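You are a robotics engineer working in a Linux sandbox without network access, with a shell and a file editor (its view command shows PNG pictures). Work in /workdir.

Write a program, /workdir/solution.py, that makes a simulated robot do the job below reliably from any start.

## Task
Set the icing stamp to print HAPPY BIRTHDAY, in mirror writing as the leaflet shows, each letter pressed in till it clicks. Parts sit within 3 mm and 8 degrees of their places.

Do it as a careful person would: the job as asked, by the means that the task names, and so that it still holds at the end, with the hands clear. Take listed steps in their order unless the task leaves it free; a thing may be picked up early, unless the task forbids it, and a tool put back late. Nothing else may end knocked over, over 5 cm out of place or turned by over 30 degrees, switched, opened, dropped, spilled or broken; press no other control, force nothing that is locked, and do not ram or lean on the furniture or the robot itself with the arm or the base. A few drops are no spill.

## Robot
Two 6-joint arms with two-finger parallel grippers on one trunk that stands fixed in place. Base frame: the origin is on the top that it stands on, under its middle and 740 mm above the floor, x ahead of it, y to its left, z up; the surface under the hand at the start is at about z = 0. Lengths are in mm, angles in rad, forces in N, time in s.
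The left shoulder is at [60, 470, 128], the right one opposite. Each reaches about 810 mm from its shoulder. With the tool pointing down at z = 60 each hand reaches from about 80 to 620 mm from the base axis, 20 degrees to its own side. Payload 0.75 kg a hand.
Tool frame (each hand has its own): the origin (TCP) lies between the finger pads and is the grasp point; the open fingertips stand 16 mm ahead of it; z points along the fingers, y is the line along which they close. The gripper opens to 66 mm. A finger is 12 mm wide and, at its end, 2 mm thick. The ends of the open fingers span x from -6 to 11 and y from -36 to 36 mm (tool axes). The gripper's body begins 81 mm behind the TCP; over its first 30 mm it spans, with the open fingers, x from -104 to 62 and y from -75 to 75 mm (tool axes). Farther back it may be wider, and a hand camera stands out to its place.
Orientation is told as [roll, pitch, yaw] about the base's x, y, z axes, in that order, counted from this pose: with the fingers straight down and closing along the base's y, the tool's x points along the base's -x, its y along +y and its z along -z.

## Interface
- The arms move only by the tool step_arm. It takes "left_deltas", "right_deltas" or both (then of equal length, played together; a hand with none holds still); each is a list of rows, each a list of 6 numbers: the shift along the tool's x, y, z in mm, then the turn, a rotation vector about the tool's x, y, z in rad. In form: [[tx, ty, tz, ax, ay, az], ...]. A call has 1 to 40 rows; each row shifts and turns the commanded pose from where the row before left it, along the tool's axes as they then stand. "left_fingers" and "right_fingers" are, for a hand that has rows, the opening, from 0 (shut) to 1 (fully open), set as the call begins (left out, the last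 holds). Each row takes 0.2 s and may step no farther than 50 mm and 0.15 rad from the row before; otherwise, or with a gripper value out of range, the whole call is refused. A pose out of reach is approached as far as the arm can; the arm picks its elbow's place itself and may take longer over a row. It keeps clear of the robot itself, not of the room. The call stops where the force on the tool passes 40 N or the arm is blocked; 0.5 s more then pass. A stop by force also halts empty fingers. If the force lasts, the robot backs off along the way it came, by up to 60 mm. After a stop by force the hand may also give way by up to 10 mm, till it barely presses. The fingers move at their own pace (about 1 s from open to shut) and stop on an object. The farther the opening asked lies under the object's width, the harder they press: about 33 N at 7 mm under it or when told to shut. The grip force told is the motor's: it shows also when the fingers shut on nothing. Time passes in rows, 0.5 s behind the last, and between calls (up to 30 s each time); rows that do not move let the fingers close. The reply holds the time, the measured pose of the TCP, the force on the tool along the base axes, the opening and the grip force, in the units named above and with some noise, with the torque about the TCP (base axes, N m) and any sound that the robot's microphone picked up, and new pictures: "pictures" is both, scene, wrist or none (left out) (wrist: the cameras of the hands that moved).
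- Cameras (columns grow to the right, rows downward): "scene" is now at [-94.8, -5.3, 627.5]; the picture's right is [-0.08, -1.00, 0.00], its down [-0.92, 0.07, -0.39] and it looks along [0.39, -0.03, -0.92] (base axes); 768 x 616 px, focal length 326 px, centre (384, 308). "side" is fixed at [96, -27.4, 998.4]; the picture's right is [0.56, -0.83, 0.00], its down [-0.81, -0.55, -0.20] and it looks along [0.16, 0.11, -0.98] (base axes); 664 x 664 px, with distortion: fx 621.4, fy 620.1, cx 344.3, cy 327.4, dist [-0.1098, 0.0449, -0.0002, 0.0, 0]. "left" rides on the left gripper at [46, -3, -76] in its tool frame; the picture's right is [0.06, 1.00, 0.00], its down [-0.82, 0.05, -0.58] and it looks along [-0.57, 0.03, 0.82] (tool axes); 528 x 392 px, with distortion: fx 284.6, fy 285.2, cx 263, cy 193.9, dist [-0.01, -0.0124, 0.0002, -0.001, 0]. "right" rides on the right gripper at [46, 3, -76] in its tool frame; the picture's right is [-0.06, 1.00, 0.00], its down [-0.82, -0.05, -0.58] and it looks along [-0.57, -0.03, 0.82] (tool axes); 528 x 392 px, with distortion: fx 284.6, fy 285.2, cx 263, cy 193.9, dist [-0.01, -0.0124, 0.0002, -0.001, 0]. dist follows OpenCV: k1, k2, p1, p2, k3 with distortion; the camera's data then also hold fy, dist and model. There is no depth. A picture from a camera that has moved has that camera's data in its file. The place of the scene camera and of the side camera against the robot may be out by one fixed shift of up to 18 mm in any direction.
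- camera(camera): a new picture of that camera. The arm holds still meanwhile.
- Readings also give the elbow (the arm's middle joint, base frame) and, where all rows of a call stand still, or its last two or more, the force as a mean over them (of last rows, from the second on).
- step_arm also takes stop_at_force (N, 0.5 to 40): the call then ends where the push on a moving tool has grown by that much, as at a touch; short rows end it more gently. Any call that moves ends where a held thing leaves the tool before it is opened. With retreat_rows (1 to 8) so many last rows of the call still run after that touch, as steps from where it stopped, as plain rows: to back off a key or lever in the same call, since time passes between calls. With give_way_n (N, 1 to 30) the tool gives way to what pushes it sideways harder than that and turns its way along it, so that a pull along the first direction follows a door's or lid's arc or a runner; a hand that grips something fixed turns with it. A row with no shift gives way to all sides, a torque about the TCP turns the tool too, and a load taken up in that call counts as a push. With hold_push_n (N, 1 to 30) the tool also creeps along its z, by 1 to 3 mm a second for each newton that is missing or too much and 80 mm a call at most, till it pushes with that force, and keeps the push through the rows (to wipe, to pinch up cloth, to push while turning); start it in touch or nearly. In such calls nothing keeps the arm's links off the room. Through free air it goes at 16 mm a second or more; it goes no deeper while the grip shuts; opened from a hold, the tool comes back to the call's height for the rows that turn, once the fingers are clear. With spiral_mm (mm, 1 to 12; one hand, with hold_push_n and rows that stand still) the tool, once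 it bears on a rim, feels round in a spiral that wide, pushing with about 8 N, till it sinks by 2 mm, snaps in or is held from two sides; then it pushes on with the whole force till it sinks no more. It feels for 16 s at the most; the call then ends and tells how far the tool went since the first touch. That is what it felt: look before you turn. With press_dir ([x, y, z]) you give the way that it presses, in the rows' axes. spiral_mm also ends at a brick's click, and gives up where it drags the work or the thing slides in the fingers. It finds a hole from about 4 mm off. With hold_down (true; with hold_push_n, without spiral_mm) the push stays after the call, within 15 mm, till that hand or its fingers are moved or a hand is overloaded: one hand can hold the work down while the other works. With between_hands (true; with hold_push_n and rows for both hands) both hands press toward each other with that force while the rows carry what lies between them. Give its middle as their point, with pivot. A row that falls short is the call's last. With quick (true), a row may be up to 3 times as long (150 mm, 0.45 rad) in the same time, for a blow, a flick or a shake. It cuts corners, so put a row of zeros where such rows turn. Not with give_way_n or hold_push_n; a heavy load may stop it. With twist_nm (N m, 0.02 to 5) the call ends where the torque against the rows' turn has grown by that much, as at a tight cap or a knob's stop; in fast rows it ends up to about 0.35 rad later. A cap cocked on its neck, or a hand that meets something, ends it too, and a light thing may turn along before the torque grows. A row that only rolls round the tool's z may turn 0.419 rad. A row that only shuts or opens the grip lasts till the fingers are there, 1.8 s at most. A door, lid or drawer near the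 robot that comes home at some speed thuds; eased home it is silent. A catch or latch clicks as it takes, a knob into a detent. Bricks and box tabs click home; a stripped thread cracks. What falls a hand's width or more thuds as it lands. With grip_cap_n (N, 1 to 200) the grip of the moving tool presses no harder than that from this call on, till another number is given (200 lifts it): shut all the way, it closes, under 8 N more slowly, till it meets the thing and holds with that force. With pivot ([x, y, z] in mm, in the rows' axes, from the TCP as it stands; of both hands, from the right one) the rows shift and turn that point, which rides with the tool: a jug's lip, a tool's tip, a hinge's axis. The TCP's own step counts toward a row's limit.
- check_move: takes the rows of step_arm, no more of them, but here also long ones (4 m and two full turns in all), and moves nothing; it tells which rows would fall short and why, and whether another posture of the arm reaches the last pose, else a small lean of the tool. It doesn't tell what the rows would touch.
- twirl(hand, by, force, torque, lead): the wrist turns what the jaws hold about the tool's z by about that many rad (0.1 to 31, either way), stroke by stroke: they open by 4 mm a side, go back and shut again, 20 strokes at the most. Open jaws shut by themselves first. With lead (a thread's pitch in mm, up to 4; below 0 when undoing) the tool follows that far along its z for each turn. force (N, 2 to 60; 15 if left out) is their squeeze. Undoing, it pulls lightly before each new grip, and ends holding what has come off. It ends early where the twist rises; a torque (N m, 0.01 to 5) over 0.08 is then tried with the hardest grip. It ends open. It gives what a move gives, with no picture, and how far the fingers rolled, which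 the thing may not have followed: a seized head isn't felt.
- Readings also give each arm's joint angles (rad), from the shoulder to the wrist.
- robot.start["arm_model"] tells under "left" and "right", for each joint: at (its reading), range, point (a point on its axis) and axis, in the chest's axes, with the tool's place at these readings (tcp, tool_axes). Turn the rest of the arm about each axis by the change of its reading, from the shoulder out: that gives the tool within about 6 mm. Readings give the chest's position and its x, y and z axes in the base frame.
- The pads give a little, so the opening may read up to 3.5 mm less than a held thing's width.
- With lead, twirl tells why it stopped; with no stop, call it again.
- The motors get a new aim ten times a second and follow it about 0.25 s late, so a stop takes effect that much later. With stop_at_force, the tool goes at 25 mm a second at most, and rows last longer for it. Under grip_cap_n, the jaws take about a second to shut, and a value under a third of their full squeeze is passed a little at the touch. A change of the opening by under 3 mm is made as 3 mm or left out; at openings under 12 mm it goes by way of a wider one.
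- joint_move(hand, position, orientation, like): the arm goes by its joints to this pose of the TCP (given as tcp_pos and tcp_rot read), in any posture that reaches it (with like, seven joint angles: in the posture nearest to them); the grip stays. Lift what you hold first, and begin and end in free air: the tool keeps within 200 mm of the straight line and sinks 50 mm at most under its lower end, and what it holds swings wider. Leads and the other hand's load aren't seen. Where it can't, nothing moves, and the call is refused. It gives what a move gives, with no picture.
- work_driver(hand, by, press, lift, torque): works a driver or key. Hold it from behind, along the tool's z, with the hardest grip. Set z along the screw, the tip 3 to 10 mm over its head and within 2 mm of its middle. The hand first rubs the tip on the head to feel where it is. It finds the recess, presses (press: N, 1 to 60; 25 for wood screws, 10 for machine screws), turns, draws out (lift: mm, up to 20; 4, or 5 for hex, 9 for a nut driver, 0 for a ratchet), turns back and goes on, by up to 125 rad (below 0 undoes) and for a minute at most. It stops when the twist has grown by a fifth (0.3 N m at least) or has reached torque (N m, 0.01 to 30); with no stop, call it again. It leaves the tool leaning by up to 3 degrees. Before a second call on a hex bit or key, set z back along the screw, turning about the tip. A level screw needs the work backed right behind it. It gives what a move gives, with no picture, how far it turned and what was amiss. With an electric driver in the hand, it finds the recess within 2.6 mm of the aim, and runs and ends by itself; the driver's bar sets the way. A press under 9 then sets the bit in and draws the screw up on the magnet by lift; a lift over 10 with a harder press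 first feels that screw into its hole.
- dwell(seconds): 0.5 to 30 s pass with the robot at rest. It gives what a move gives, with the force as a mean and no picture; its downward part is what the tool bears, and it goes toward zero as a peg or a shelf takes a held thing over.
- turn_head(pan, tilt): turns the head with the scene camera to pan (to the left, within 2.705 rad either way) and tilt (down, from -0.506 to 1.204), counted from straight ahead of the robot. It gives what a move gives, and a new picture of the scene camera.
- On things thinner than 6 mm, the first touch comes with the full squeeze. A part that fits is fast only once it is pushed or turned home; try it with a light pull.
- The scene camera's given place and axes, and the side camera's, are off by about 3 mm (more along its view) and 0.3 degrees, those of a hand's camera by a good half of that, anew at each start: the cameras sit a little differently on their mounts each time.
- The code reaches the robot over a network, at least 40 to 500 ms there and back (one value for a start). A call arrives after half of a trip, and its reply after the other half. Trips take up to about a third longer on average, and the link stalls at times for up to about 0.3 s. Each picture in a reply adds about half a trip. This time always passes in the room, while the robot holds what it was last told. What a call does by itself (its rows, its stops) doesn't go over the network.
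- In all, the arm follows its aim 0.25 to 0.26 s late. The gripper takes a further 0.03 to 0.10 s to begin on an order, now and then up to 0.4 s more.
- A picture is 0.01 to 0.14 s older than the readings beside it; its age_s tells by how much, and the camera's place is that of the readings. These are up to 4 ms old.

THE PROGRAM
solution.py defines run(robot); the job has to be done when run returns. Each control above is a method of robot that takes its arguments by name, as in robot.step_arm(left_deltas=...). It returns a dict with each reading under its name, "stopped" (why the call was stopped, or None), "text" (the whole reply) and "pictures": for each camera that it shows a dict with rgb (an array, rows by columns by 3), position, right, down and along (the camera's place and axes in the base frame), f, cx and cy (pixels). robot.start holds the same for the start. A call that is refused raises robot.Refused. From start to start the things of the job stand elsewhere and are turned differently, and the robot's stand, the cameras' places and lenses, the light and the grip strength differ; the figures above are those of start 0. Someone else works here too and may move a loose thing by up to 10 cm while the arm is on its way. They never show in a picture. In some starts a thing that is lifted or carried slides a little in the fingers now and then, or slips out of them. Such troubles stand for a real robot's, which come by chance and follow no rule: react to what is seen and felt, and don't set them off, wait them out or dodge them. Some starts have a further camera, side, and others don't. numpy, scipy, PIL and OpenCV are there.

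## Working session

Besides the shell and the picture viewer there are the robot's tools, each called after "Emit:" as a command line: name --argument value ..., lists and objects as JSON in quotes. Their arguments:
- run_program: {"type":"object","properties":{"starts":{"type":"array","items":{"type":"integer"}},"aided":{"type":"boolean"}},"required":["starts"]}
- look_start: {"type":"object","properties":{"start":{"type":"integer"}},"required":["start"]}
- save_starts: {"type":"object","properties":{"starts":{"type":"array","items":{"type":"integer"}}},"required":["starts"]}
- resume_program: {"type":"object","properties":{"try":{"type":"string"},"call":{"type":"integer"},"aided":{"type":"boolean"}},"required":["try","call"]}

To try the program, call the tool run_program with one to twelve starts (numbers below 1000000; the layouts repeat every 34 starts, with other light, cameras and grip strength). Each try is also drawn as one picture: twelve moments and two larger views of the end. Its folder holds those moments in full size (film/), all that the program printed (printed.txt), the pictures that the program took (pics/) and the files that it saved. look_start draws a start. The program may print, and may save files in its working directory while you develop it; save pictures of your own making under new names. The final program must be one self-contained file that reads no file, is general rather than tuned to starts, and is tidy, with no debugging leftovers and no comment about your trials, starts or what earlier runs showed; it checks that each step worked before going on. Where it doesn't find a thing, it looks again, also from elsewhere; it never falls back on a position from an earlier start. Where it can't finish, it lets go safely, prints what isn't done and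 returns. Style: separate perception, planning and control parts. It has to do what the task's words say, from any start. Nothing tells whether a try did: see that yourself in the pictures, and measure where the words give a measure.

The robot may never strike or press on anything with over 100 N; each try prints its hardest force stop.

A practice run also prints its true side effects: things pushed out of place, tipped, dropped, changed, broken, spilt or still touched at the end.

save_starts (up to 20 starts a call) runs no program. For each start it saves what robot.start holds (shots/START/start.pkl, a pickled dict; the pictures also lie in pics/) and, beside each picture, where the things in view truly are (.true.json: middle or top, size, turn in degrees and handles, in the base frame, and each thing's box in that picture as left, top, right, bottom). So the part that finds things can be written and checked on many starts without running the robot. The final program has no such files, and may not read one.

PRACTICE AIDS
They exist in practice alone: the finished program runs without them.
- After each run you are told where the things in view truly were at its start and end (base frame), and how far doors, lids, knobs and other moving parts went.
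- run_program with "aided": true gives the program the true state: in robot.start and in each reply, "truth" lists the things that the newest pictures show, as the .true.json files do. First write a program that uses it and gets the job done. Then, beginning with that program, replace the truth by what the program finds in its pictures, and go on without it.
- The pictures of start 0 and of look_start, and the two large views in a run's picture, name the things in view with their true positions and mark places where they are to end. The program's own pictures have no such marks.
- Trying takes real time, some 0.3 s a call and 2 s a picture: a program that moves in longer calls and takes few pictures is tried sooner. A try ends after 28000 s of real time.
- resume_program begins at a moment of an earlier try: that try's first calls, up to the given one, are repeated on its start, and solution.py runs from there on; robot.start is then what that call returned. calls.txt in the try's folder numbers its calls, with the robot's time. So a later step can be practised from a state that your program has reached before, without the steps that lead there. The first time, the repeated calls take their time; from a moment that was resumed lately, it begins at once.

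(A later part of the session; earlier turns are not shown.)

```bash
cd /workdir; ls; wc -l src/*; cat build.py; cat src/a_head.py src/b_percep.py
```

```text
build.py
c1.py
c2.py
cams0.pkl
crop.py
dev.py
dev_tail.py
drop_tail.py
e1.py
e10.py
e11.py
e12.py
e13.py
e14.py
e15.py
e2.py
e3.py
e4.py
e5.py
e6.py
e7.py
e8.py
e9.py
ed.py
g1.py
g2.py
g3.py
g4.py
g5.py
g6.py
k1.py
k2.py
kin0.py
l1.py
l2.py
l3.py
leaf_all.py
leaflets.pkl
lib.py
m1.py
m2.pkl
m2.py
m3.py
m4.py
mont.py
p1.py
p2.py
pics
q1.py
q2.py
q3.py
q4.py
q5.py
q6.py
q7.py
rest.pkl
runs
s1.py
s2.py
shots
show.py
show2.py
sim_plan.py
solution.py
spots.pkl
src
src_v1
src_v2
src_v3
start0
t1.py
t10.py
t11.py
t12.py
t13.py
t2.py
t3.py
t4.py
t5.py
t6.py
t7.py
t8.py
t9.py
t9b.py
trace.txt
truths.py
v
x1.py
x2.py
y1.py
y2.py
y3.py
y4.py
y5.py
y6.py
y7.py
y8.py
y9.py
z1.py
z2.py
z3.py
z4.py
z5.py
zm.py
  261 src/a_head.py
  596 src/b_percep.py
   56 src/c_calib.py
  480 src/d_plan.py
  188 src/f_arm.py
  391 src/g_job.py
 1972 total
import glob,sys
parts=sorted(glob.glob('/workdir/src/*.py'))+sys.argv[1:]
open('/workdir/solution.py','w').write(''.join(open(p).read() for p in parts).rstrip()+'\n')
"""Sets an icing stamp to print HAPPY BIRTHDAY.

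Loose letter tiles are found in the pictures, stood upright, read, and pressed
into their sockets in the order of the leaflet. The file has four parts:
geometry and models, perception, planning, control.
"""
import re
from contextlib import suppress
from dataclasses import dataclass, field
from functools import cached_property
from itertools import islice, product

import cv2
import numpy as np
from scipy.optimize import least_squares
from scipy.spatial.transform import Rotation

# =============================================================================
# Geometry and models (mm, rad; a pose is a 4 x 4 matrix)
# =============================================================================
X, Y, Z = np.eye(3)
DEG = np.pi / 180


def frame(rotation=np.eye(3), origin=(0, 0, 0)):
    pose = np.eye(4)
    pose[:3, :3], pose[:3, 3] = rotation, origin
    return pose


def inverse(pose):
    return frame(pose[:3, :3].T, -pose[:3, 3] @ pose[:3, :3])


def apply(pose, points):
    return np.asarray(points) @ pose[:3, :3].T + pose[:3, 3]


def shifted(pose, shift):
    return frame(pose[:3, :3], pose[:3, 3] + shift)


def rot_x(angle):
    c, s = np.cos(angle), np.sin(angle)
    return np.array([[1, 0, 0], [0, c, -s], [0, s, c]])


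def rot_y(angle):
    c, s = np.cos(angle), np.sin(angle)
    return np.array([[c, 0, s], [0, 1, 0], [-s, 0, c]])


def rot_z(angle):
    c, s = np.cos(angle), np.sin(angle)
    return np.array([[c, -s, 0], [s, c, 0], [0, 0, 1]])


def from_rotvec(vector):
    return cv2.Rodrigues(np.array(vector, float))[0]


def to_rotvec(rotation):
    return Rotation.from_matrix(rotation).as_rotvec()


def difference(pose, reference):
    """Turn and shift that take `reference` to `pose`, along the outer axes."""
    return np.r_[to_rotvec(pose[:3, :3] @ reference[:3, :3].T), pose[:3, 3] - reference[:3, 3]]


def distance(a, b):
    return float(np.linalg.norm(a[:3, 3] - b[:3, 3]))


def unlikeness(a, b):
    """One measure for the shift and the turn between two tool poses."""
    return float(np.linalg.norm(difference(a, b) * [150, 150, 150, 1, 1, 1]))


def heading(vector):
    return float(np.arctan2(vector[1], vector[0]))


def wrap(angle):
    return (angle + np.pi) % (2 * np.pi) - np.pi


def unit(vectors):
    return vectors / (np.linalg.norm(vectors, axis=-1, keepdims=True) + 1e-9)


# The stamp's frame lies on the table under its middle, y toward the short row.
# Seen from above, the text runs from +x to -x: mirror writing.
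ROWS = (("HAPPY", 24.0), ("BIRTHDAY", -24.0))
TEXT = "".join(word for word, _ in ROWS)
SOCKETS = np.array([[((len(word) - 1) / 2 - i) * 23.0, y] for word, y in ROWS for i in range(len(word))])
MOUTH = np.array([9.4, 11.4])
RIM = 33.0
FLOOR = 26.0
STAMP_HALF = np.array([102.0, 46.0])
PLATE_HALF = np.array([98.0, 42.0])
PLATE_THICKNESS = 2.0
WALL = 2.0

# A tile's frame lies in the middle of its body, the letter on +z, its head toward +y.
TILE_HALF = np.array([8.0, 10.0, 10.0])
TILE_ROUND = 0.35
LETTER_HALF = np.array([6.3, 8.6])
LETTER_HEIGHT = 2.4
STROKE_RADIUS = 1.25
BOWL = [(-3.8, 7.3), (0.5, 7.3), (3.5, 6.1), (5, 3.1), (3.5, 0.1), (0.5, -1.1), (-3.8, -1.1)]
STEM = [(-3.8, -7.3), (-3.8, 7.3)]
FONT = {
    "A": [[(-5.2, -7.3), (0, 7.3), (5.2, -7.3)], [(-3.4, -2.5), (3.4, -2.5)]],
    "B": [STEM, [(-3.8, 7.3), (1, 7.3), (3.4, 6.3), (4.3, 3.8), (3.4, 1.3), (1, 0.3), (-3.8, 0.3)],
          [(1, 0.3), (4, -0.9), (5, -3.5), (4, -6.2), (1, -7.3), (-3.8, -7.3)]],
    "D": [STEM, [(-3.8, 7.3), (-0.2, 7.3), (3.2, 5.8), (5, 1.8), (5, -1.8), (3.2, -5.8), (-0.2, -7.3), (-3.8, -7.3)]],
    "E": [[(4.5, 7.3), (-3.8, 7.3), (-3.8, -7.3), (4.5, -7.3)], [(-3.8, 0), (3, 0)]],
    "H": [[(-4.4, -7.3), (-4.4, 7.3)], [(4.4, -7.3), (4.4, 7.3)], [(-4.4, 0), (4.4, 0)]],
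    "I": [[(0, -7.3), (0, 7.3)], [(-2.6, 7.3), (2.6, 7.3)], [(-2.6, -7.3), (2.6, -7.3)]],
    "L": [[(-3.8, 7.3), (-3.8, -7.3), (4.5, -7.3)]],
    "P": [STEM, BOWL],
    "R": [STEM, BOWL, [(0.3, -1.1), (5, -7.3)]],
    "T": [[(0, -7.3), (0, 7.3)], [(-5.2, 7.3), (5.2, 7.3)]],
    "V": [[(-5.2, 7.3), (0, -7.3), (5.2, 7.3)]],
    "Y": [[(-5.2, 7.3), (0, 0), (5.2, 7.3)], [(0, 0), (0, -7.3)]],
}
REVERSIBLE = "HI"
HALF_TURN = frame(rot_z(np.pi))

# A leaflet's frame lies on the table in the middle of its foot; it leans back toward +x.
LEAFLET_HALF_WIDTH, LEAFLET_LENGTH, LEAFLET_LEAN = 211.2, 301.6, 30 * DEG

# Tool frame: the middle of the fingers' ends, and the outline of an open finger.
TIP = np.array([4.0, 0.0, 16.0])
TIP_HALF_WIDTH = 5.1
FULL_OPENING, USUAL_OPENING = 66.0, 34.0
FINGER_OUTLINE = np.array([[12.1, 40.3, 0], [9.1, 32.9, 16], [-1.1, 32.8, 16], [-8.2, 35.0, 0]])
TOOL_DOWN = np.diag([-1.0, 1.0, -1.0])


class Linkage:
    """Closed-form kinematics of one arm: waist, shoulder, elbow, forearm roll, wrist pitch, wrist roll."""
    UPPER_ARM, CRANK = float(np.hypot(59.55, 300)), float(np.arctan2(59.55, 300))
    FOREARM, HAND = 300.0, 199.8
    FLANGE = np.array([[0.0, 0, 1], [0, 1, 0], [-1, 0, 0]])
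    REACH = 597.0
    LOW = np.array([-2.2, -0.8, 0.3, -2.0, 0.25, -2.93])
    HIGH = np.array([2.2, 1.12, 2.95, 2.0, 2.11, 2.93])
    STIFFNESS = np.array([43.0, 265.0, 227.0, 10.0, 37.0, 10.4]) * 1e3

    def __init__(self, side):
        self.shoulder = np.array([60.0, 470.0 if side == "left" else -470.0, 128.0])

    def chain(self, angles):
        """The elbow's and the wrist's places and the tool's pose."""
        waist = rot_z(angles[0])
        elbow = self.shoulder + waist @ rot_y(angles[1] + self.CRANK) @ Z * self.UPPER_ARM
        forearm = waist @ rot_y(angles[1] + angles[2] - np.pi / 2)
        wrist = elbow + forearm[:, 0] * self.FOREARM
        rotation = forearm @ rot_x(angles[3]) @ rot_y(angles[4]) @ rot_x(angles[5]) @ self.FLANGE
        return elbow, wrist, frame(rotation, wrist + rotation[:, 2] * self.HAND)

    def tool(self, angles):
        return self.chain(angles)[2]

    def crank(self, angles):
        """The corner of the upper arm, which stands out behind the elbow."""
        return self.shoulder + rot_z(angles[0]) @ rot_y(angles[1]) @ Z * 300

    def wrist_from_shoulder(self, pose):
        return pose[:3, 3] - pose[:3, 2] * self.HAND - self.shoulder

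    def solve(self, pose):
        """Joint angles for a tool pose, with the elbow up; limits are not heeded."""
        wrist = self.wrist_from_shoulder(pose)
        a, b, span = self.UPPER_ARM, self.FOREARM, np.linalg.norm(wrist)
        at_shoulder = np.arccos(np.clip((a * a + span * span - b * b) / (2 * a * span), -1, 1))
        at_elbow = np.arccos(np.clip((a * a + b * b - span * span) / (2 * a * b), -1, 1))
        waist = heading(wrist)
        shoulder = np.arctan2(np.hypot(*wrist[:2]), wrist[2]) - at_shoulder - self.CRANK
        elbow = np.pi - at_elbow + self.CRANK
        m = (rot_z(waist) @ rot_y(shoulder + elbow - np.pi / 2)).T @ pose[:3, :3] @ self.FLANGE.T
        return np.array([waist, shoulder, elbow, np.arctan2(m[1, 0], -m[2, 0]),
                         np.arccos(np.clip(m[0, 0], -1, 1)), np.arctan2(m[0, 1], m[0, 2])])

    def reaches(self, pose, slack=0.0):
        """Whether a pose lies well inside the arm's reach and its joints' limits."""
        if np.linalg.norm(self.wrist_from_shoulder(pose)) > self.REACH + 1e-3:
            return False
        angles = self.solve(pose)
        return bool((angles > self.LOW - slack).all() and (angles < self.HIGH + slack).all())

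    def give(self, angles, point, force):
        """How far the joints' commands must lead for a point of the tool to push with a force."""
        places = np.array([apply(self.tool(angles + turn), point) for turn in 1e-4 * np.eye(6)])
        return (places - apply(self.tool(angles), point)) / 1e-4 @ force / self.STIFFNESS

    def drawn_in(self, pose):
        """A pose, moved level toward the shoulder as far as it is out of reach."""
        wrist = self.wrist_from_shoulder(pose)
        excess = np.hypot(*wrist[:2]) - np.sqrt(max(self.REACH ** 2 - wrist[2] ** 2, 0))
        return shifted(pose, -max(excess, 0) * unit(wrist * [1, 1, 0]))


def socket_pose(index, lift=0.0):
    """The pose of a tile in its socket, or `lift` higher, in the stamp's frame."""
    return frame(origin=(*SOCKETS[index], FLOOR + TILE_HALF[2] + lift))


def corners(low, high):
    return np.array(list(product(*zip(low, high))), float)


def tile_box(margin=0.0):
    """The lowest and the highest corner of a tile with its letter."""
    return -TILE_HALF - margin, TILE_HALF + LETTER_HEIGHT * Z + margin


def leaflet_corners(margin=0.0):
    side, low, high = LEAFLET_HALF_WIDTH + margin, -margin, LEAFLET_LENGTH + margin
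    return np.array([[0, side, low], [0, side, high], [0, -side, high], [0, -side, low]]) @ rot_y(LEAFLET_LEAN).T


def rest_height(rotation):
    """Height of a tile's middle over the surface that it rests on."""
    return float(abs(rotation[2]) @ TILE_HALF + (LETTER_HEIGHT if rotation[2, 2] < -0.9 else 0))


def levelled(pose, level=0.0):
    """A tile's pose once it has come to rest on the face that is nearest to the bottom."""
    axis = abs(pose[2, :3]).argmax()
    up = pose[:3, axis] * np.sign(pose[2, axis])
    rotation = from_rotvec(unit(np.cross(up, Z)) * np.arccos(min(up[2], 1))) @ pose[:3, :3]
    return frame(rotation, (*pose[:2, 3], level + rest_height(rotation)))


def laid_flat(pose):
    return frame(rot_z(heading(pose[:3, 0])), (*pose[:2, 3], 0))


def is_upright(pose):
    return pose[2, 2] > 0.8


def hand_points(opening):
    """Points on the gripper's surface in the tool frame: the fingers' and the body's."""
    rises = [0, 4, 8, 12, 16, 23, 30, 38, 46, 56, 66, 77]
    known = [0, 16, 46, 56, 88]
    fingers = []
    for rise in rises:
        back, front = np.interp(rise, known, [-1.1, -8.2, -21, -26, -26]), np.interp(rise, known, [9.1, 12.1, 25, 30, 30])
        inner, outer = np.interp(rise, known, [0, 1, 3, 4, 4]), np.interp(rise, known, [2, 8, 21, 23, 24])
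        for x, y, side in product(np.linspace(back, front, 3), (inner, outer), (-1, 1)):
            fingers.append([x, side * (opening / 2 + y), TIP[2] - rise])
    rail = product((-20, 20), np.linspace(-75, 75, 13), (-72, -97))
    camera = product((33, 46, 62), (-12, 0, 12), (-70, -92))
    outline = [(-35, -84), (-50, -84), (-66, -85), (-82, -86), (-100, -87), (-105, -100), (-110, -113), (-100, -140)]
    bracket = [(x, y, z) for x, z in outline for y in np.linspace(-29, 29, 5)]
    return np.array(fingers), np.array([*rail, *camera, *bracket], float)

# =============================================================================
# Perception
# =============================================================================
def sample(image, pixels):
    """Bilinear values of an image at an array of pixels; zero outside of it."""
    shape = pixels.shape[:-1]
    grid = pixels.reshape(-1, shape[-1], 2).astype(np.float32)
    values = cv2.remap(image, grid, None, cv2.INTER_LINEAR, borderMode=cv2.BORDER_CONSTANT, borderValue=0)
    return values.reshape(shape + image.shape[2:])


def blur(image, sigma):
    return cv2.GaussianBlur(image, (0, 0), sigma)


def disc(size):
    return cv2.getStructuringElement(cv2.MORPH_ELLIPSE, (size, size))


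def ring(radius):
    turns = np.linspace(0, 2 * np.pi, 24, endpoint=False)
    return radius * np.c_[np.cos(turns), np.sin(turns)]


def ground_grid(xs, ys, z):
    """Points of a level plane; rows follow ys and columns xs."""
    x, y = np.meshgrid(xs, ys)
    return np.stack([x, y, np.full(x.shape, float(z))], -1)


def stated_camera_pose(picture):
    u, _, vt = np.linalg.svd(np.column_stack([picture["right"], picture["down"], picture["along"]]))
    return frame(u @ vt, picture["position"])


class View:
    """A picture with its lens, the camera's pose and the colour maps made from it."""

    def __init__(self, picture, pose):
        self.picture, self.pose = picture, pose
        self.rgb = blur(np.asarray(picture["rgb"], np.float32), 0.6)
        self.focal = np.array([picture["f"], picture.get("fy", picture["f"])], float)
        self.centre = np.array([picture["cx"], picture["cy"]], float)
        self.dist = np.array(picture.get("dist", [0] * 5), float)

    def project(self, points):
        local = (np.asarray(points) - self.pose[:3, 3]) @ self.pose[:3, :3]
        depth = np.maximum(local[..., 2], 0.05 * np.hypot(local[..., 0], local[..., 1]) + 1e-3)
        x, y = local[..., 0] / depth, local[..., 1] / depth
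        r2 = np.minimum(x * x + y * y, 2.5)
        k1, k2, p1, p2, k3 = self.dist
        gain = 1 + r2 * (k1 + r2 * (k2 + r2 * k3))
        bent = [x * gain + 2 * p1 * x * y + p2 * (r2 + 2 * x * x), y * gain + 2 * p2 * x * y + p1 * (r2 + 2 * y * y)]
        return np.stack(bent, -1) * self.focal + self.centre

    def rays(self, pixels):
        matrix = np.array([[self.focal[0], 0, self.centre[0]], [0, self.focal[1], self.centre[1]], [0, 0, 1]])
        flat = cv2.undistortPoints(np.asarray(pixels, float).reshape(-1, 1, 2), matrix, self.dist)[:, 0]
        return unit(np.c_[flat, np.ones(len(flat))] @ self.pose[:3, :3].T)

    def on_level(self, pixels, z):
        rays = self.rays(pixels)
        return self.pose[:3, 3] + rays * ((z - self.pose[2, 3]) / rays[:, 2])[:, None]

    def without(self, *things):
        """This view with some things blacked out, each given by points that span it."""
        view = View(self.picture, self.pose)
        view.white = self.white
        for points in things:
            outline = np.rint(self.project(points)).astype(np.int32)
            cv2.fillConvexPoly(view.rgb, cv2.convexHull(outline), (0, 0, 0))
        return view

    def scale_at(self, point):
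        """Pixels to the millimetre at a point."""
        return self.focal[0] / max((point - self.pose[:3, 3]) @ self.pose[:3, 2], 1.0)

    def shows(self, points):
        """Which points fall into the picture and are not behind a dark part of the robot."""
        return sample(self.lit, self.project(np.atleast_2d(points))) > 0.5
< truncated lines 457-690 >
...nk, pixels), np.log(sample(view.rgb, pixels)[..., 1] + 10)
        core = (cv2.erode(pink, np.ones((3, 3))) > 0.9).astype(np.float32)
        relief = np.clip((green - blur(green * core, 3) / (blur(core, 3) + 1e-3)) / 0.08, -1, 1) * core
        colour = pink - (1 - pink) * sample(view.lit, pixels)
        for yaw, (rims, plate) in zip(yaws, patterns):
            match = cv2.matchTemplate(relief, rims, cv2.TM_CCORR) + 0.6 * cv2.matchTemplate(colour, plate, cv2.TM_CCORR)
            _, peak, _, (column, row) = cv2.minMaxLoc(match / (abs(rims).sum() + 0.6 * plate.sum()))
            if peak > best[0]:
                best = (peak, frame(rot_z(yaw), (centre[0] + column - reach, centre[1] + row - reach, rise)))
    return best


def fit_stamp(view, guess, spread, radii, seated):
    """Fits the stamp's edges, or gives None; the pose turns about the middle of the rims."""
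    groups = [edges.shifted(-RIM * Z) for edges in stamp_edges(view, guess, seated)]
    if not groups:
        return None
    fit = fit_pose(view, guess @ frame(origin=RIM * Z), lambda _: groups, spread, radii)
    fit.pose = fit.pose @ frame(origin=-RIM * Z)
    return fit if fit.matched >= 30 and fit.share > 0.6 else None


def find_stamp(view, seated):
    """The stamp's pose anywhere on the table, or None."""
    xs, ys = np.arange(-60.0, 640.0, 2), np.arange(-300.0, 640.0, 2)
    pink = sample(view.pink, view.project(ground_grid(xs, ys, RIM))) > 0.5
    count, labels, stats, _ = cv2.connectedComponentsWithStats(pink.astype(np.uint8))
    best = (0.35, None)
    for label in range(1, count):
        if not 4000 < 4 * stats[label, cv2.CC_STAT_AREA] < 30000:
            continue
        rows, columns = np.nonzero(labels == label)
        centre, (long, short), angle = cv2.minAreaRect(np.c_[xs[columns], ys[rows]].astype(np.float32))
        yaw = angle * DEG + (np.pi / 2 if long < short else 0)
        yaws = [yaw + half + turn * DEG for half in (0, np.pi) for turn in np.arange(-6, 6.1, 1)]
        best = max(best, search_stamp(view, centre, yaws, 25, seated), key=lambda found: found[0])
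    if best[1] is None:
        return None
    fit = fit_stamp(view, best[1], [0.004, 0.004, 0.02, 5, 5, 1.5], (2, 1.5, 1.5), seated)
    return fit and laid_flat(fit.pose)


def fit_stamp_roughly_seen(view, expected):
    """Fits the empty stamp in a view whose camera may be off by some degrees, or gives None."""
    yaws = heading(expected[:3, 0]) + np.arange(-12, 12.1, 2) * DEG
    guess = search_stamp(view, expected[:2, 3], yaws, 55, [], (-6, 0, 6))[1]
    fit = fit_stamp(view, guess, [0.08] * 3 + [10] * 3, (6, 5, 4, 3, 2), [])
    return fit_stamp(view, fit.pose if fit else guess, [0.08] * 3 + [10] * 3, (4, 3, 2, 1.5), [])


def fit_stamp_nearby(view, expected, seated):
    """The stamp's pose as a hand's camera sees it from close by, or None if it is not where expected."""
    yaws = heading(expected[:3, 0]) + np.arange(-6, 6.1, 2) * DEG
    guess = search_stamp(view, expected[:2, 3], yaws, 110, seated)[1]
    fit = fit_stamp(view, guess, [0.3 * DEG, 0.3 * DEG, 2 * DEG, 3, 3, 2], (5, 4, 3, 2, 1.5), seated)
    return fit.pose if fit and distance(fit.pose, expected) < 14 else None


# ---- The table as a whole ---------------------------------------------------
def leaflet_edges(margin=0.0, count=20):
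    outline = leaflet_corners(margin)
    return line_edges(list(zip(outline, np.roll(outline, -1, 0))), count, step_to_bright, 0.05)


def find_leaflet(view, y_range, rise):
    """The pose of a leaflet at the back of the table, or None; its foot may seem off the table by `rise`."""
    bright = np.log(blur(cv2.morphologyEx(view.rgb[..., 0], cv2.MORPH_CLOSE, disc(5)), 1.2) + 10)
    places = ground_grid(np.arange(330.0, 660, 6), np.arange(*y_range, 6.0), 0).reshape(-1, 1, 3)
    best = (0.3, None)
    for yaw in np.arange(-12, 12.1, 3) * DEG:
        inner, outer = (sample(bright, view.project(places + leaflet_edges(margin, 12).points @ rot_z(yaw).T))
                        for margin in (-8, 8))
        scores = (np.clip((inner - outer) / 0.15, -1, 1) * (np.minimum(inner, outer) > np.log(0.3 * view.white))).mean(1)
        if scores.max() > best[0]:
            best = (scores.max(), frame(rot_z(yaw), places[scores.argmax(), 0]))
    if best[1] is None:
        return None
    fit = fit_pose(view, best[1], lambda _: [leaflet_edges()], [0.005, 0.005, 0.05, 12, 12, rise], (7, 5, 3, 2, 1.5))
    return fit.pose if fit.share > 0.7 else None


def tile_likeness(colours):
    """A map that peaks on tiles, made from logarithmic colours: they are pale, bear red and stand out sharply."""
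    letters = cv2.morphologyEx(np.maximum(colours[..., 0] - colours[..., 1], 0), cv2.MORPH_TOPHAT, disc(17))
    pale = cv2.morphologyEx(colours.min(2) + 1.8 * np.maximum(letters - 0.03, 0), cv2.MORPH_CLOSE, disc(5))
    sharp = (cv2.morphologyEx(colours[..., 0], cv2.MORPH_TOPHAT, disc(15)) - 0.03).clip(0, 0.2)
    return blur(pale, 2) + 1.2 * blur(sharp, 3)


def find_tile_spots(view):
    """Middles (x, y) of the small white things on the table."""
    step = 1.5
    xs, ys = np.arange(-30.0, 680.0, step), np.arange(-290.0, 600.0, step)
    pale = tile_likeness(np.log(sample(view.rgb, view.project(ground_grid(xs, ys, 14))) + 10))
    peaks = (pale >= cv2.dilate(pale, np.ones((15, 15)))) & (pale > np.log(0.5 * view.white))
    spots = []
    for row, column in np.argwhere(peaks[9:-9, 9:-9]) + 9:
        around = np.percentile(sample(pale, ring(22 / step) + [column, row]), 80)
        if pale[row, column] - around < 0.1:
            continue
        top, left = max(row - 16, 0), max(column - 16, 0)
        patch = pale[top:row + 17, left:column + 17] > (pale[row, column] + around) / 2
        labels = cv2.connectedComponents(patch.astype(np.uint8))[1]
        rows, columns = np.nonzero(labels == labels[row - top, column - left])
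        spot = np.array([xs[0], ys[0]]) + step * np.array([left + columns.mean(), top + rows.mean()])
        fits = 60 < len(rows) * step ** 2 < 800 and max(np.ptp(rows), np.ptp(columns)) * step < 40
        if fits and all(np.linalg.norm(spot - other) > 14 for other in spots):
            spots.append(spot)
    return spots


# ---- Tiles ------------------------------------------------------------------
RESTING = [0.7 * DEG, 0.7 * DEG, 6 * DEG, 4, 4, 1.5]


def tile_edges(view, pose, half=TILE_HALF, count=7):
    """The edges of a rounded box that the camera can see."""
    eye = apply(inverse(pose), view.pose[:3, 3])
    core = half - TILE_ROUND
    lines = []
    for along, first, second in ((0, 1, 2), (1, 2, 0), (2, 0, 1)):
        for signs in product((-1, 1), repeat=2):
            normals = np.eye(3)[[first, second]] * np.array(signs)[:, None]
            middle = normals.sum(0) * core
            facing = normals @ unit(eye - middle)
            if facing.max() < 0.1:
                continue
            outward = unit(normals.sum(0))
            if facing.min() < 0.1:
                outward = unit(np.cross(eye - middle, np.eye(3)[along]))
                outward *= np.sign(outward @ normals[facing.argmin()])
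            reach = np.eye(3)[along] * half
            lines.append([middle + TILE_ROUND * outward + side * reach for side in (-1, 1)])
    return line_edges(lines, count, any_step)


def hits_box(eye, rays, low, high):
    """Distance along each ray to a box, infinite where it misses."""
    a, b = (low - eye) / (rays + 1e-9), (high - eye) / (rays + 1e-9)
    enter, leave = np.minimum(a, b).max(-1), np.maximum(a, b).min(-1)
    return np.where(enter < leave, enter, np.inf)


def letter_evidence(view, poses):
    """For each pose of one tile, how well the red in the picture agrees with where its letter would show."""
    centre = poses[0][:3, 3]
    span = np.arange(-21, 21.1, 0.5) * view.scale_at(centre)
    pixels = view.project(centre) + np.stack(np.meshgrid(span, span), -1)
    plain = np.median(sample(view.redness, pixels[34:51, 34:51]).clip(None, 0.06))
    red = np.clip((sample(view.redness, pixels).ravel() - plain - 0.03) / 0.1, 0, 1)
    rays = view.rays(pixels)
    scores = []
    for pose in poses:
        eye, local = apply(inverse(pose), view.pose[:3, 3]), rays @ pose[:3, :3]
        body = hits_box(eye, local, -TILE_HALF, TILE_HALF)
        low, high = np.r_[-LETTER_HALF, TILE_HALF[2]], np.r_[LETTER_HALF, TILE_HALF[2] + LETTER_HEIGHT]
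        shown = hits_box(eye, local, low, high) < body
        near = hits_box(eye, local, low - [1, 1, 0], high + 1) < body + 1
        scores.append(0.25 * (red[near].sum() - 0.2 * max(shown.sum() - 4 * red[near].sum(), 0)))
    return np.array(scores)


def likeliest_poses(view, poses, reach, count):
    """Of some poses of a tile, each moved level by up to `reach`, those whose edges the picture bears out best."""
    guesses = []
    for pose in poses:
        pixels = int(np.ceil(reach * view.scale_at(pose[:3, 3])))
        shift, response = best_shift(view, pose, [tile_edges(view, pose, count=5)], pixels)
        guesses.append((response, frame(pose[:3, :3], view.on_level(view.project(pose[:3, 3]) + shift, pose[2, 3])[0])))
    return [pose for _, pose in sorted(guesses, key=lambda guess: -guess[0])[:count]]


def find_resting_tile(view, near):
    """The body of a tile that rests on the table near a spot, or None; the side of its letter is left open."""
    def merit(fit):
        usual = abs(fit.pose[2, 0]) > 0.5 or letter_evidence(view, [fit.pose])[0] > 20
        return tile_contrast(view, fit.pose) + 0.5 * fit.share + 0.1 * usual

    trials = []
    for rest, yaws in ((rot_y(np.pi / 2), np.arange(0, 90, 6)), (np.eye(3), np.arange(0, 180, 6))):
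        trials += likeliest_poses(view, [frame(rot_z(yaw) @ rest, (*near, rest_height(rest))) for yaw in yaws * DEG], 17, 2)
    fits = [fit_tile(view, pose, [DEG, DEG, 0.2, 9, 9, 1.0], 1) for pose in trials]
    return max(filter(None, fits), key=merit, default=None)


def confirmed_spot(view, spot):
    """The middle of the tile that a close view plainly shows near a spot, clear of the fingers; or None."""
    if view.shows([*spot, 14] + ring(22) @ [X, Y]).mean() < 0.9:
        return None
    fit = find_resting_tile(view, spot)
    return fit.pose[:2, 3] if fit and fit.share > 0.75 and view.shows(apply(fit.pose, corners(*tile_box()))).all() else None


def find_fallen_tile(views, stamp, seated):
    """The pose of a loose tile's body on the stamp that several views bear out best, or None."""
    def merit(pose):
        return sum(best_shift(view, pose, [tile_edges(view, pose)], 1)[1] * paleness(view, pose) for view in views)

    seats = [stamp @ socket_pose(index) for index in seated]
    poses = [pose for view in views for pose in poses_hiding_pink(view, stamp, seats)]
    return max((pose for pose in poses if all(distance(pose, seat) > 15 for seat in seats)), key=merit, default=None)


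def poses_hiding_pink(view, stamp, seats):
    """Poses of a tile that explain why a part of the stamp shows pale, besides the tiles in their seats."""
    bare = view.without(*(apply(seat, corners(*tile_box(1.5))) for seat in seats))
    plate = view.project(apply(stamp, ground_grid(*(np.arange(3 - half, half - 2) for half in PLATE_HALF), FLOOR)))
    hidden = cv2.morphologyEx(sample(bare.pale, plate), cv2.MORPH_CLOSE, disc(5))
    hidden = cv2.morphologyEx(hidden, cv2.MORPH_OPEN, disc(7)) > 0.5
    if hidden.sum() < 70:
        return []
    fits = []
    for height in (RIM + 6, RIM + 24):
        middle = view.on_level(np.median(plate[hidden], 0), height)[0]
        poses = [frame(rotation, middle) for rotation in Rotation.random(700, 0).as_matrix()]
        fits += [fit_tile(view, pose, [0.3, 0.3, 0.3, 6, 6, 7], 0) for pose in likeliest_poses(view, poses, 10, 14)]
    return [fit.pose for fit in fits if fit and paleness(view, fit.pose) > 0.6]


def paleness(view, pose):
    """The share of a tile's body that shows pale."""
    inside = np.array(list(product(np.linspace(-0.8, 0.8, 5), repeat=3))) * TILE_HALF
    return float(sample(view.pale, view.project(apply(pose, inside))).mean())


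def tile_contrast(view, pose):
    return best_shift(view, pose, [tile_edges(view, pose)], 0)[1]


def fit_tile(view, guess, spread, reach, axes=np.eye(3)):
    """Fits a tile that shows within `reach` millimetres of where it is expected, or gives None.

    A letter's strokes can pass for edges, so the fit also starts from all sides of the best match.
    """
    scale, shifts = view.scale_at(guess[:3, 3]), [np.zeros(2)]
    if reach:
        match = best_shift(view, guess, [tile_edges(view, guess)], int(reach * scale))[0]
        shifts += [match + 4 * scale * np.array(way) for way in ((0, 0), (1, 0), (-1, 0), (0, 1), (0, -1))]
    fits = [fit_pose(view, slid(view, guess, shift), lambda pose: [tile_edges(view, pose)], spread, (3, 2.5, 2, 1.5), axes)
            for shift in shifts]
    fit = max(fits, key=lambda fit: fit.share + tile_contrast(view, fit.pose))
    return fit if fit.share > 0.6 and fit.matched >= 20 and tile_contrast(view, fit.pose) > 0.3 else None


def letter_sides(pose):
    """The four poses in which a tile's body looks the same, with the letter on different faces."""
    return [pose @ frame(rot_x(quarter * np.pi / 2)) for quarter in range(4)]


def glyph(letter, xs, ys):
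    """A mirrored letter as seen from above."""
    points = ground_grid(-xs, ys, 0)[..., :2]
    gap = np.full(points.shape[:2], np.inf)
    for stroke in FONT[letter]:
        for a, b in zip(np.array(stroke[:-1]), np.array(stroke[1:])):
            part = np.clip((points - a) @ (b - a) / ((b - a) @ (b - a)), 0, 1)
            gap = np.minimum(gap, np.linalg.norm(points - a - part[..., None] * (b - a), axis=2))
    return np.clip((STROKE_RADIUS - gap) / 0.9 + 0.6, 0, 1).astype(np.float32)


def read_letter(view, pose):
    """The letter on a tile's face and the tile's pose with its head toward +y, or None if it is not plain."""
    xs, ys = np.arange(-8.5, 8.6, 0.25), np.arange(-10.5, 10.6, 0.25)
    face = ground_grid(xs, ys, TILE_HALF[2] + LETTER_HEIGHT / 2)
    scores = {}
    for turned in (False, True):
        ink = sample(view.redness, view.project(apply(pose @ HALF_TURN if turned else pose, face)))
        for letter in FONT:
            if not (turned and letter in REVERSIBLE):
                match = cv2.matchTemplate(ink, glyph(letter, xs[6:-6], ys[6:-6]), cv2.TM_CCOEFF_NORMED)
                scores[letter, turned] = float(match.max())
    first, second = sorted(scores, key=scores.get, reverse=True)[:2]
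    if scores[first] < 0.7 or scores[first] - scores[second] < 0.03:
        return None
    return first[0], pose @ HALF_TURN if first[1] else pose


def shows_other_letter(view, pose, letter):
    """Whether a tile plainly bears another letter, or this one upside down."""
    reading = read_letter(view, pose)
    return reading is not None and (reading[0] != letter or reading[1][:3, 1] @ pose[:3, 1] < 0)
```

```bash
cd /workdir; sed -n 60,305p src/b_percep.py
```

```text
    def on_level(self, pixels, z):
        rays = self.rays(pixels)
        return self.pose[:3, 3] + rays * ((z - self.pose[2, 3]) / rays[:, 2])[:, None]

    def without(self, *things):
        """This view with some things blacked out, each given by points that span it."""
        view = View(self.picture, self.pose)
        view.white = self.white
        for points in things:
            outline = np.rint(self.project(points)).astype(np.int32)
            cv2.fillConvexPoly(view.rgb, cv2.convexHull(outline), (0, 0, 0))
        return view

    def scale_at(self, point):
        """Pixels to the millimetre at a point."""
        return self.focal[0] / max((point - self.pose[:3, 3]) @ self.pose[:3, 2], 1.0)

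    def shows(self, points):
        """Which points fall into the picture and are not behind a dark part of the robot."""
        return sample(self.lit, self.project(np.atleast_2d(points))) > 0.5

    @cached_property
    def white(self):
        return float(np.percentile(self.rgb[::4, ::4].max(2), 95))

    @cached_property
    def redness(self):
        return (self.rgb[..., 0] - self.rgb[..., 1]) / (self.rgb[..., 0] + self.rgb[..., 1] + 30)

    @cached_property
    def lit(self):
        return ((self.rgb.max(2) > 0.36 * self.white) | (self.redness > 0.17)).astype(np.float32)

    @cached_property
    def clear(self):
        return cv2.erode(self.lit, disc(7), borderValue=0)

    @cached_property
    def pink(self):
        """The stamp's colour, which is fainter where the picture is overexposed."""
        red, green, blue = np.moveaxis(self.rgb, 2, 0)
        return ((self.redness > np.where(red > 248, 0.05, 0.115)) & (blue > 0.92 * green)).astype(np.float32)

    @cached_property
    def pale(self):
        return self.lit * (1 - self.pink) * (self.redness < 0.115)

    @cached_property
    def tones(self):
        """Brightness and two colour differences, weighted so that equal steps count alike."""
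        mix = np.array([[0.33, 0.34, 0.33], [1.1, 0.0, -1.1], [0.4, -0.4, 0.0]], np.float32)
        return cv2.transform(self.rgb, mix) / np.float32(self.white)


# ---- Fitting a model's edges to a picture -----------------------------------
@dataclass
class Edges:
    """Points on a model's edges, with `response(view, pixels)` peaking where a profile crosses such an edge."""
    points: np.ndarray
    tangents: np.ndarray
    response: object

    def kept(self, which):
        return Edges(self.points[which], self.tangents[which], self.response)

    def shifted(self, shift):
        return Edges(self.points + shift, self.tangents, self.response)


@dataclass
class Fit:
    pose: np.ndarray
    matched: int
    expected: int
    covariance: np.ndarray

    @property
    def share(self):
        return self.matched / max(self.expected, 1)


PROFILE_STEP = 0.5


def slope(profiles):
    return np.gradient(profiles, PROFILE_STEP, axis=1)


def any_step(view, pixels):
    inside = sample(np.ones(view.rgb.shape[:2], np.float32), pixels).min(1, keepdims=True) > 0.99
    return np.linalg.norm(slope(sample(view.tones, pixels)), axis=2) * inside / 0.02


def step_to_bright(view, pixels):
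    return slope(sample(view.tones, pixels)[..., 0]) / 0.05


def step_to_rim(view, pixels):
    green = sample(view.rgb, pixels)[..., 1]
    on_plate = sample(view.pink, pixels).min(1, keepdims=True) > 0.5
    return slope(green) / (green.mean(1, keepdims=True) + 10) * on_plate / 0.035


def step_from_pink(view, pixels):
    colours = sample(view.rgb, pixels)
    return -slope(colours @ [1.0, -2.0, 1.0] / (colours.sum(2) + 30)) / 0.025


def edge_pixels(view, pose, edges):
    """Where the edge points fall in the picture, and the normals there (to the right of each tangent)."""
    pixels = view.project(apply(pose, edges.points))
    along = unit(view.project(apply(pose, edges.points + 0.3 * edges.tangents)) - pixels)
    return pixels, np.c_[-along[:, 1], along[:, 0]]


def snap(view, pose, edges, radius):
    """The nearest strong edge across each model point: its pixel, the normal and a weight."""
    pixels, normals = edge_pixels(view, pose, edges)
    offsets = np.arange(-radius - PROFILE_STEP, radius + 1.5 * PROFILE_STEP, PROFILE_STEP)
    value = edges.response(view, pixels[:, None] + offsets[:, None] * normals[:, None])
    left, middle, right = value[:, :-2], value[:, 1:-1], value[:, 2:]
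    peaks = np.where((middle >= left) & (middle > right) & (middle > 0.6), middle, 0)
    merit = peaks / (peaks + 2) * np.exp(-0.5 * (offsets[1:-1] / radius) ** 2)
    best = (np.arange(len(pixels)), merit.argmax(1))
    curve = np.minimum(left[best] - 2 * middle[best] + right[best], -1e-6)
    fine = np.clip(0.5 * (left[best] - right[best]) / curve, -0.5, 0.5)
    found = pixels + (offsets[1:-1][best[1]] + fine * PROFILE_STEP)[:, None] * normals
    return found, normals, peaks[best] / (peaks[best] + 1)


def fit_pose(view, start, model, spread, radii, axes=np.eye(3)):
    """Moves a pose till the edges of `model(pose)` lie on the picture's.

    `spread` is how far the pose may be from `start`: three turns and three shifts along `axes`.
    """
    both = np.kron(np.eye(2), axes)
    pose, prior = start, both @ np.diag(np.asarray(spread, float) ** -2) @ both.T
    for radius in radii:
        groups = model(pose)
        points = np.vstack([edges.points for edges in groups])
        found, normals, trust = map(np.concatenate, zip(*(snap(view, pose, edges, radius) for edges in groups)))
        for _ in range(3):
            world = apply(pose, points)
            pixels = view.project(world)
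            miss = ((found - pixels) * normals).sum(1)
            pull = np.stack([((view.project(world + 0.01 * axis) - pixels) * normals).sum(1) * 100
                             for axis in (X, Y, Z)], 1)
            jacobian = np.c_[np.cross(world - pose[:3, 3], pull), pull]
            weight = trust / (1 + (miss / (0.3 * radius)) ** 2) / 0.4 ** 2
            information = jacobian.T @ (jacobian * weight[:, None]) + prior
            step = np.linalg.solve(information, jacobian.T @ (weight * miss) - prior @ difference(pose, start))
            pose = frame(from_rotvec(step[:3]) @ pose[:3, :3], pose[:3, 3] + step[3:])
    hit = (trust > 0) & (abs(miss) < 0.9)
    return Fit(pose, int(hit.sum()), int((hit | view.shows(world)).sum()), np.linalg.inv(information))


def line_edges(lines, count, response, inset=0.14):
    lines = np.asarray(lines, float)
    fractions = np.linspace(inset, 1 - inset, count)[None, :, None]
    span = (lines[:, 1] - lines[:, 0])[:, None]
    points = lines[:, :1] + fractions * span
    return Edges(points.reshape(-1, 3), np.repeat(unit(span[:, 0]), count, 0), response)


def best_shift(view, pose, groups, reach):
    """The shift in the picture, up to `reach` pixels, at which the edges respond most, and that response."""
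    offsets = np.arange(-reach, reach + 1.0)
    shifts = np.stack(np.meshgrid(offsets, offsets), -1).reshape(-1, 2)
    total, count = np.zeros(len(shifts)), 0
    for edges in groups:
        pixels, normals = edge_pixels(view, pose, edges)
        extent = int(1.42 * reach) + 2
        steps = np.arange(-extent, extent + PROFILE_STEP, PROFILE_STEP)
        value = np.maximum(edges.response(view, pixels[:, None] + steps[:, None] * normals[:, None]), 0)
        index = np.rint((normals @ shifts.T + extent) / PROFILE_STEP).astype(int)
        total += np.take_along_axis(value / (value + 2), index, 1).sum(0)
        count += len(pixels)
    return shifts[total.argmax()], total.max() / count


def slid(view, pose, shift):
    """A pose moved across the line of sight by a shift in pixels."""
    origin = pose[:3, 3]
    ray = view.rays(view.project(origin) + shift)[0]
    return frame(pose[:3, :3], view.pose[:3, 3] + ray * np.linalg.norm(origin - view.pose[:3, 3]))


# ---- The fingers ------------------------------------------------------------
def find_mount(pictures, stated):
    """The pose of a hand's camera in the tool frame, from its pictures of the open fingers."""
    one = list(zip(FINGER_OUTLINE[:-1], FINGER_OUTLINE[1:]))
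    other = [(b * [1, -1, 1], a * [1, -1, 1]) for a, b in one]
    groups = [line_edges(one + other, 10, step_to_bright, 0.2)]
    shifts = []
    for view in (View(picture, stated) for picture in pictures):
        start = slid(view, frame(), best_shift(view, frame(), groups, 14)[0])
        shifts.append(fit_pose(view, start, lambda _: groups, [1e-4] * 3 + [4] * 3, (6, 4, 3, 2)).pose[:3, 3])
    return shifted(stated, -np.median(shifts, 0))


# ---- The stamp --------------------------------------------------------------
ROUND_A_BOX = np.array([[-1, -1], [1, -1], [1, 1], [-1, 1], [-1, -1]])


def stamp_edges(view, stamp, seated):
    """The edges of the plate, the seated tiles and the empty sockets that the camera can see."""
    eye = apply(inverse(stamp), view.pose[:3, 3])
    groups = [tile_edges(view, stamp @ socket_pose(index), count=4).shifted(socket_pose(index)[:3, 3]) for index in seated]
    for index in set(range(len(SOCKETS))) - set(seated):
        mouth = np.c_[SOCKETS[index] + MOUTH * ROUND_A_BOX, [RIM] * 5]
        groups.append(line_edges(list(zip(mouth, mouth[1:])), 5, step_to_rim))
    for a, b in zip(PLATE_HALF * ROUND_A_BOX, PLATE_HALF * ROUND_A_BOX[1:]):
        z = FLOOR - PLATE_THICKNESS * ((eye[:2] - a) @ (a + b) > 0)
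        groups.append(line_edges([[(*a, z), (*b, z)]], int(np.linalg.norm(b - a) / 6), step_from_pink, 0.04))
    covers = [(np.r_[centre - MOUTH - WALL, FLOOR], np.r_[centre + MOUTH + WALL, RIM - 0.1]) for centre in SOCKETS]
    covers += [socket_pose(index)[:3, 3] + np.outer([-1, 1], TILE_HALF - 0.7) for index in seated]
    shown = []
    for edges in groups:
        rays = edges.points - eye
        free = np.min([hits_box(eye, rays, low, high) for low, high in covers], 0) > 1
        shown.append(edges.kept(free & (sample(view.clear, view.project(apply(stamp, edges.points))) > 0.5)))
    return [edges for edges in shown if len(edges.points)]


def stamp_pattern(yaw, seated, eye):
    """The stamp seen from `eye` and laid into the plane of its rims, at one pixel a millimetre.

    The first image has bright rims round dark mouths; the second is the pink area.
    """
    def paint(image, points, value):
        points = points @ rot_z(yaw).T
        flat = eye + (points - eye) * ((RIM - eye[2]) / (points[:, 2] - eye[2]))[:, None]
        outline = cv2.convexHull(np.rint((flat[:, :2] + 120) * 16).astype(np.int32))
        cv2.fillConvexPoly(image, outline, value, shift=4)

    rims, plate = np.zeros((2, 241, 241), np.float32)
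    paint(plate, corners((*(1 - PLATE_HALF), FLOOR), (*(PLATE_HALF - 1), FLOOR)), 1)
    for (margin, value), centre in product(((1.5, 1), (-0.5, -1), (-3.5, 0)), SOCKETS):
        paint(rims, corners((*(centre - MOUTH - margin), RIM), (*(centre + MOUTH + margin), RIM)), value)
    for index in seated:
        tile = apply(socket_pose(index), corners(TILE_HALF * [-1, -1, -0.3], TILE_HALF))
        paint(rims, tile, 0)
        paint(plate, tile, 0)
    return rims, plate
```

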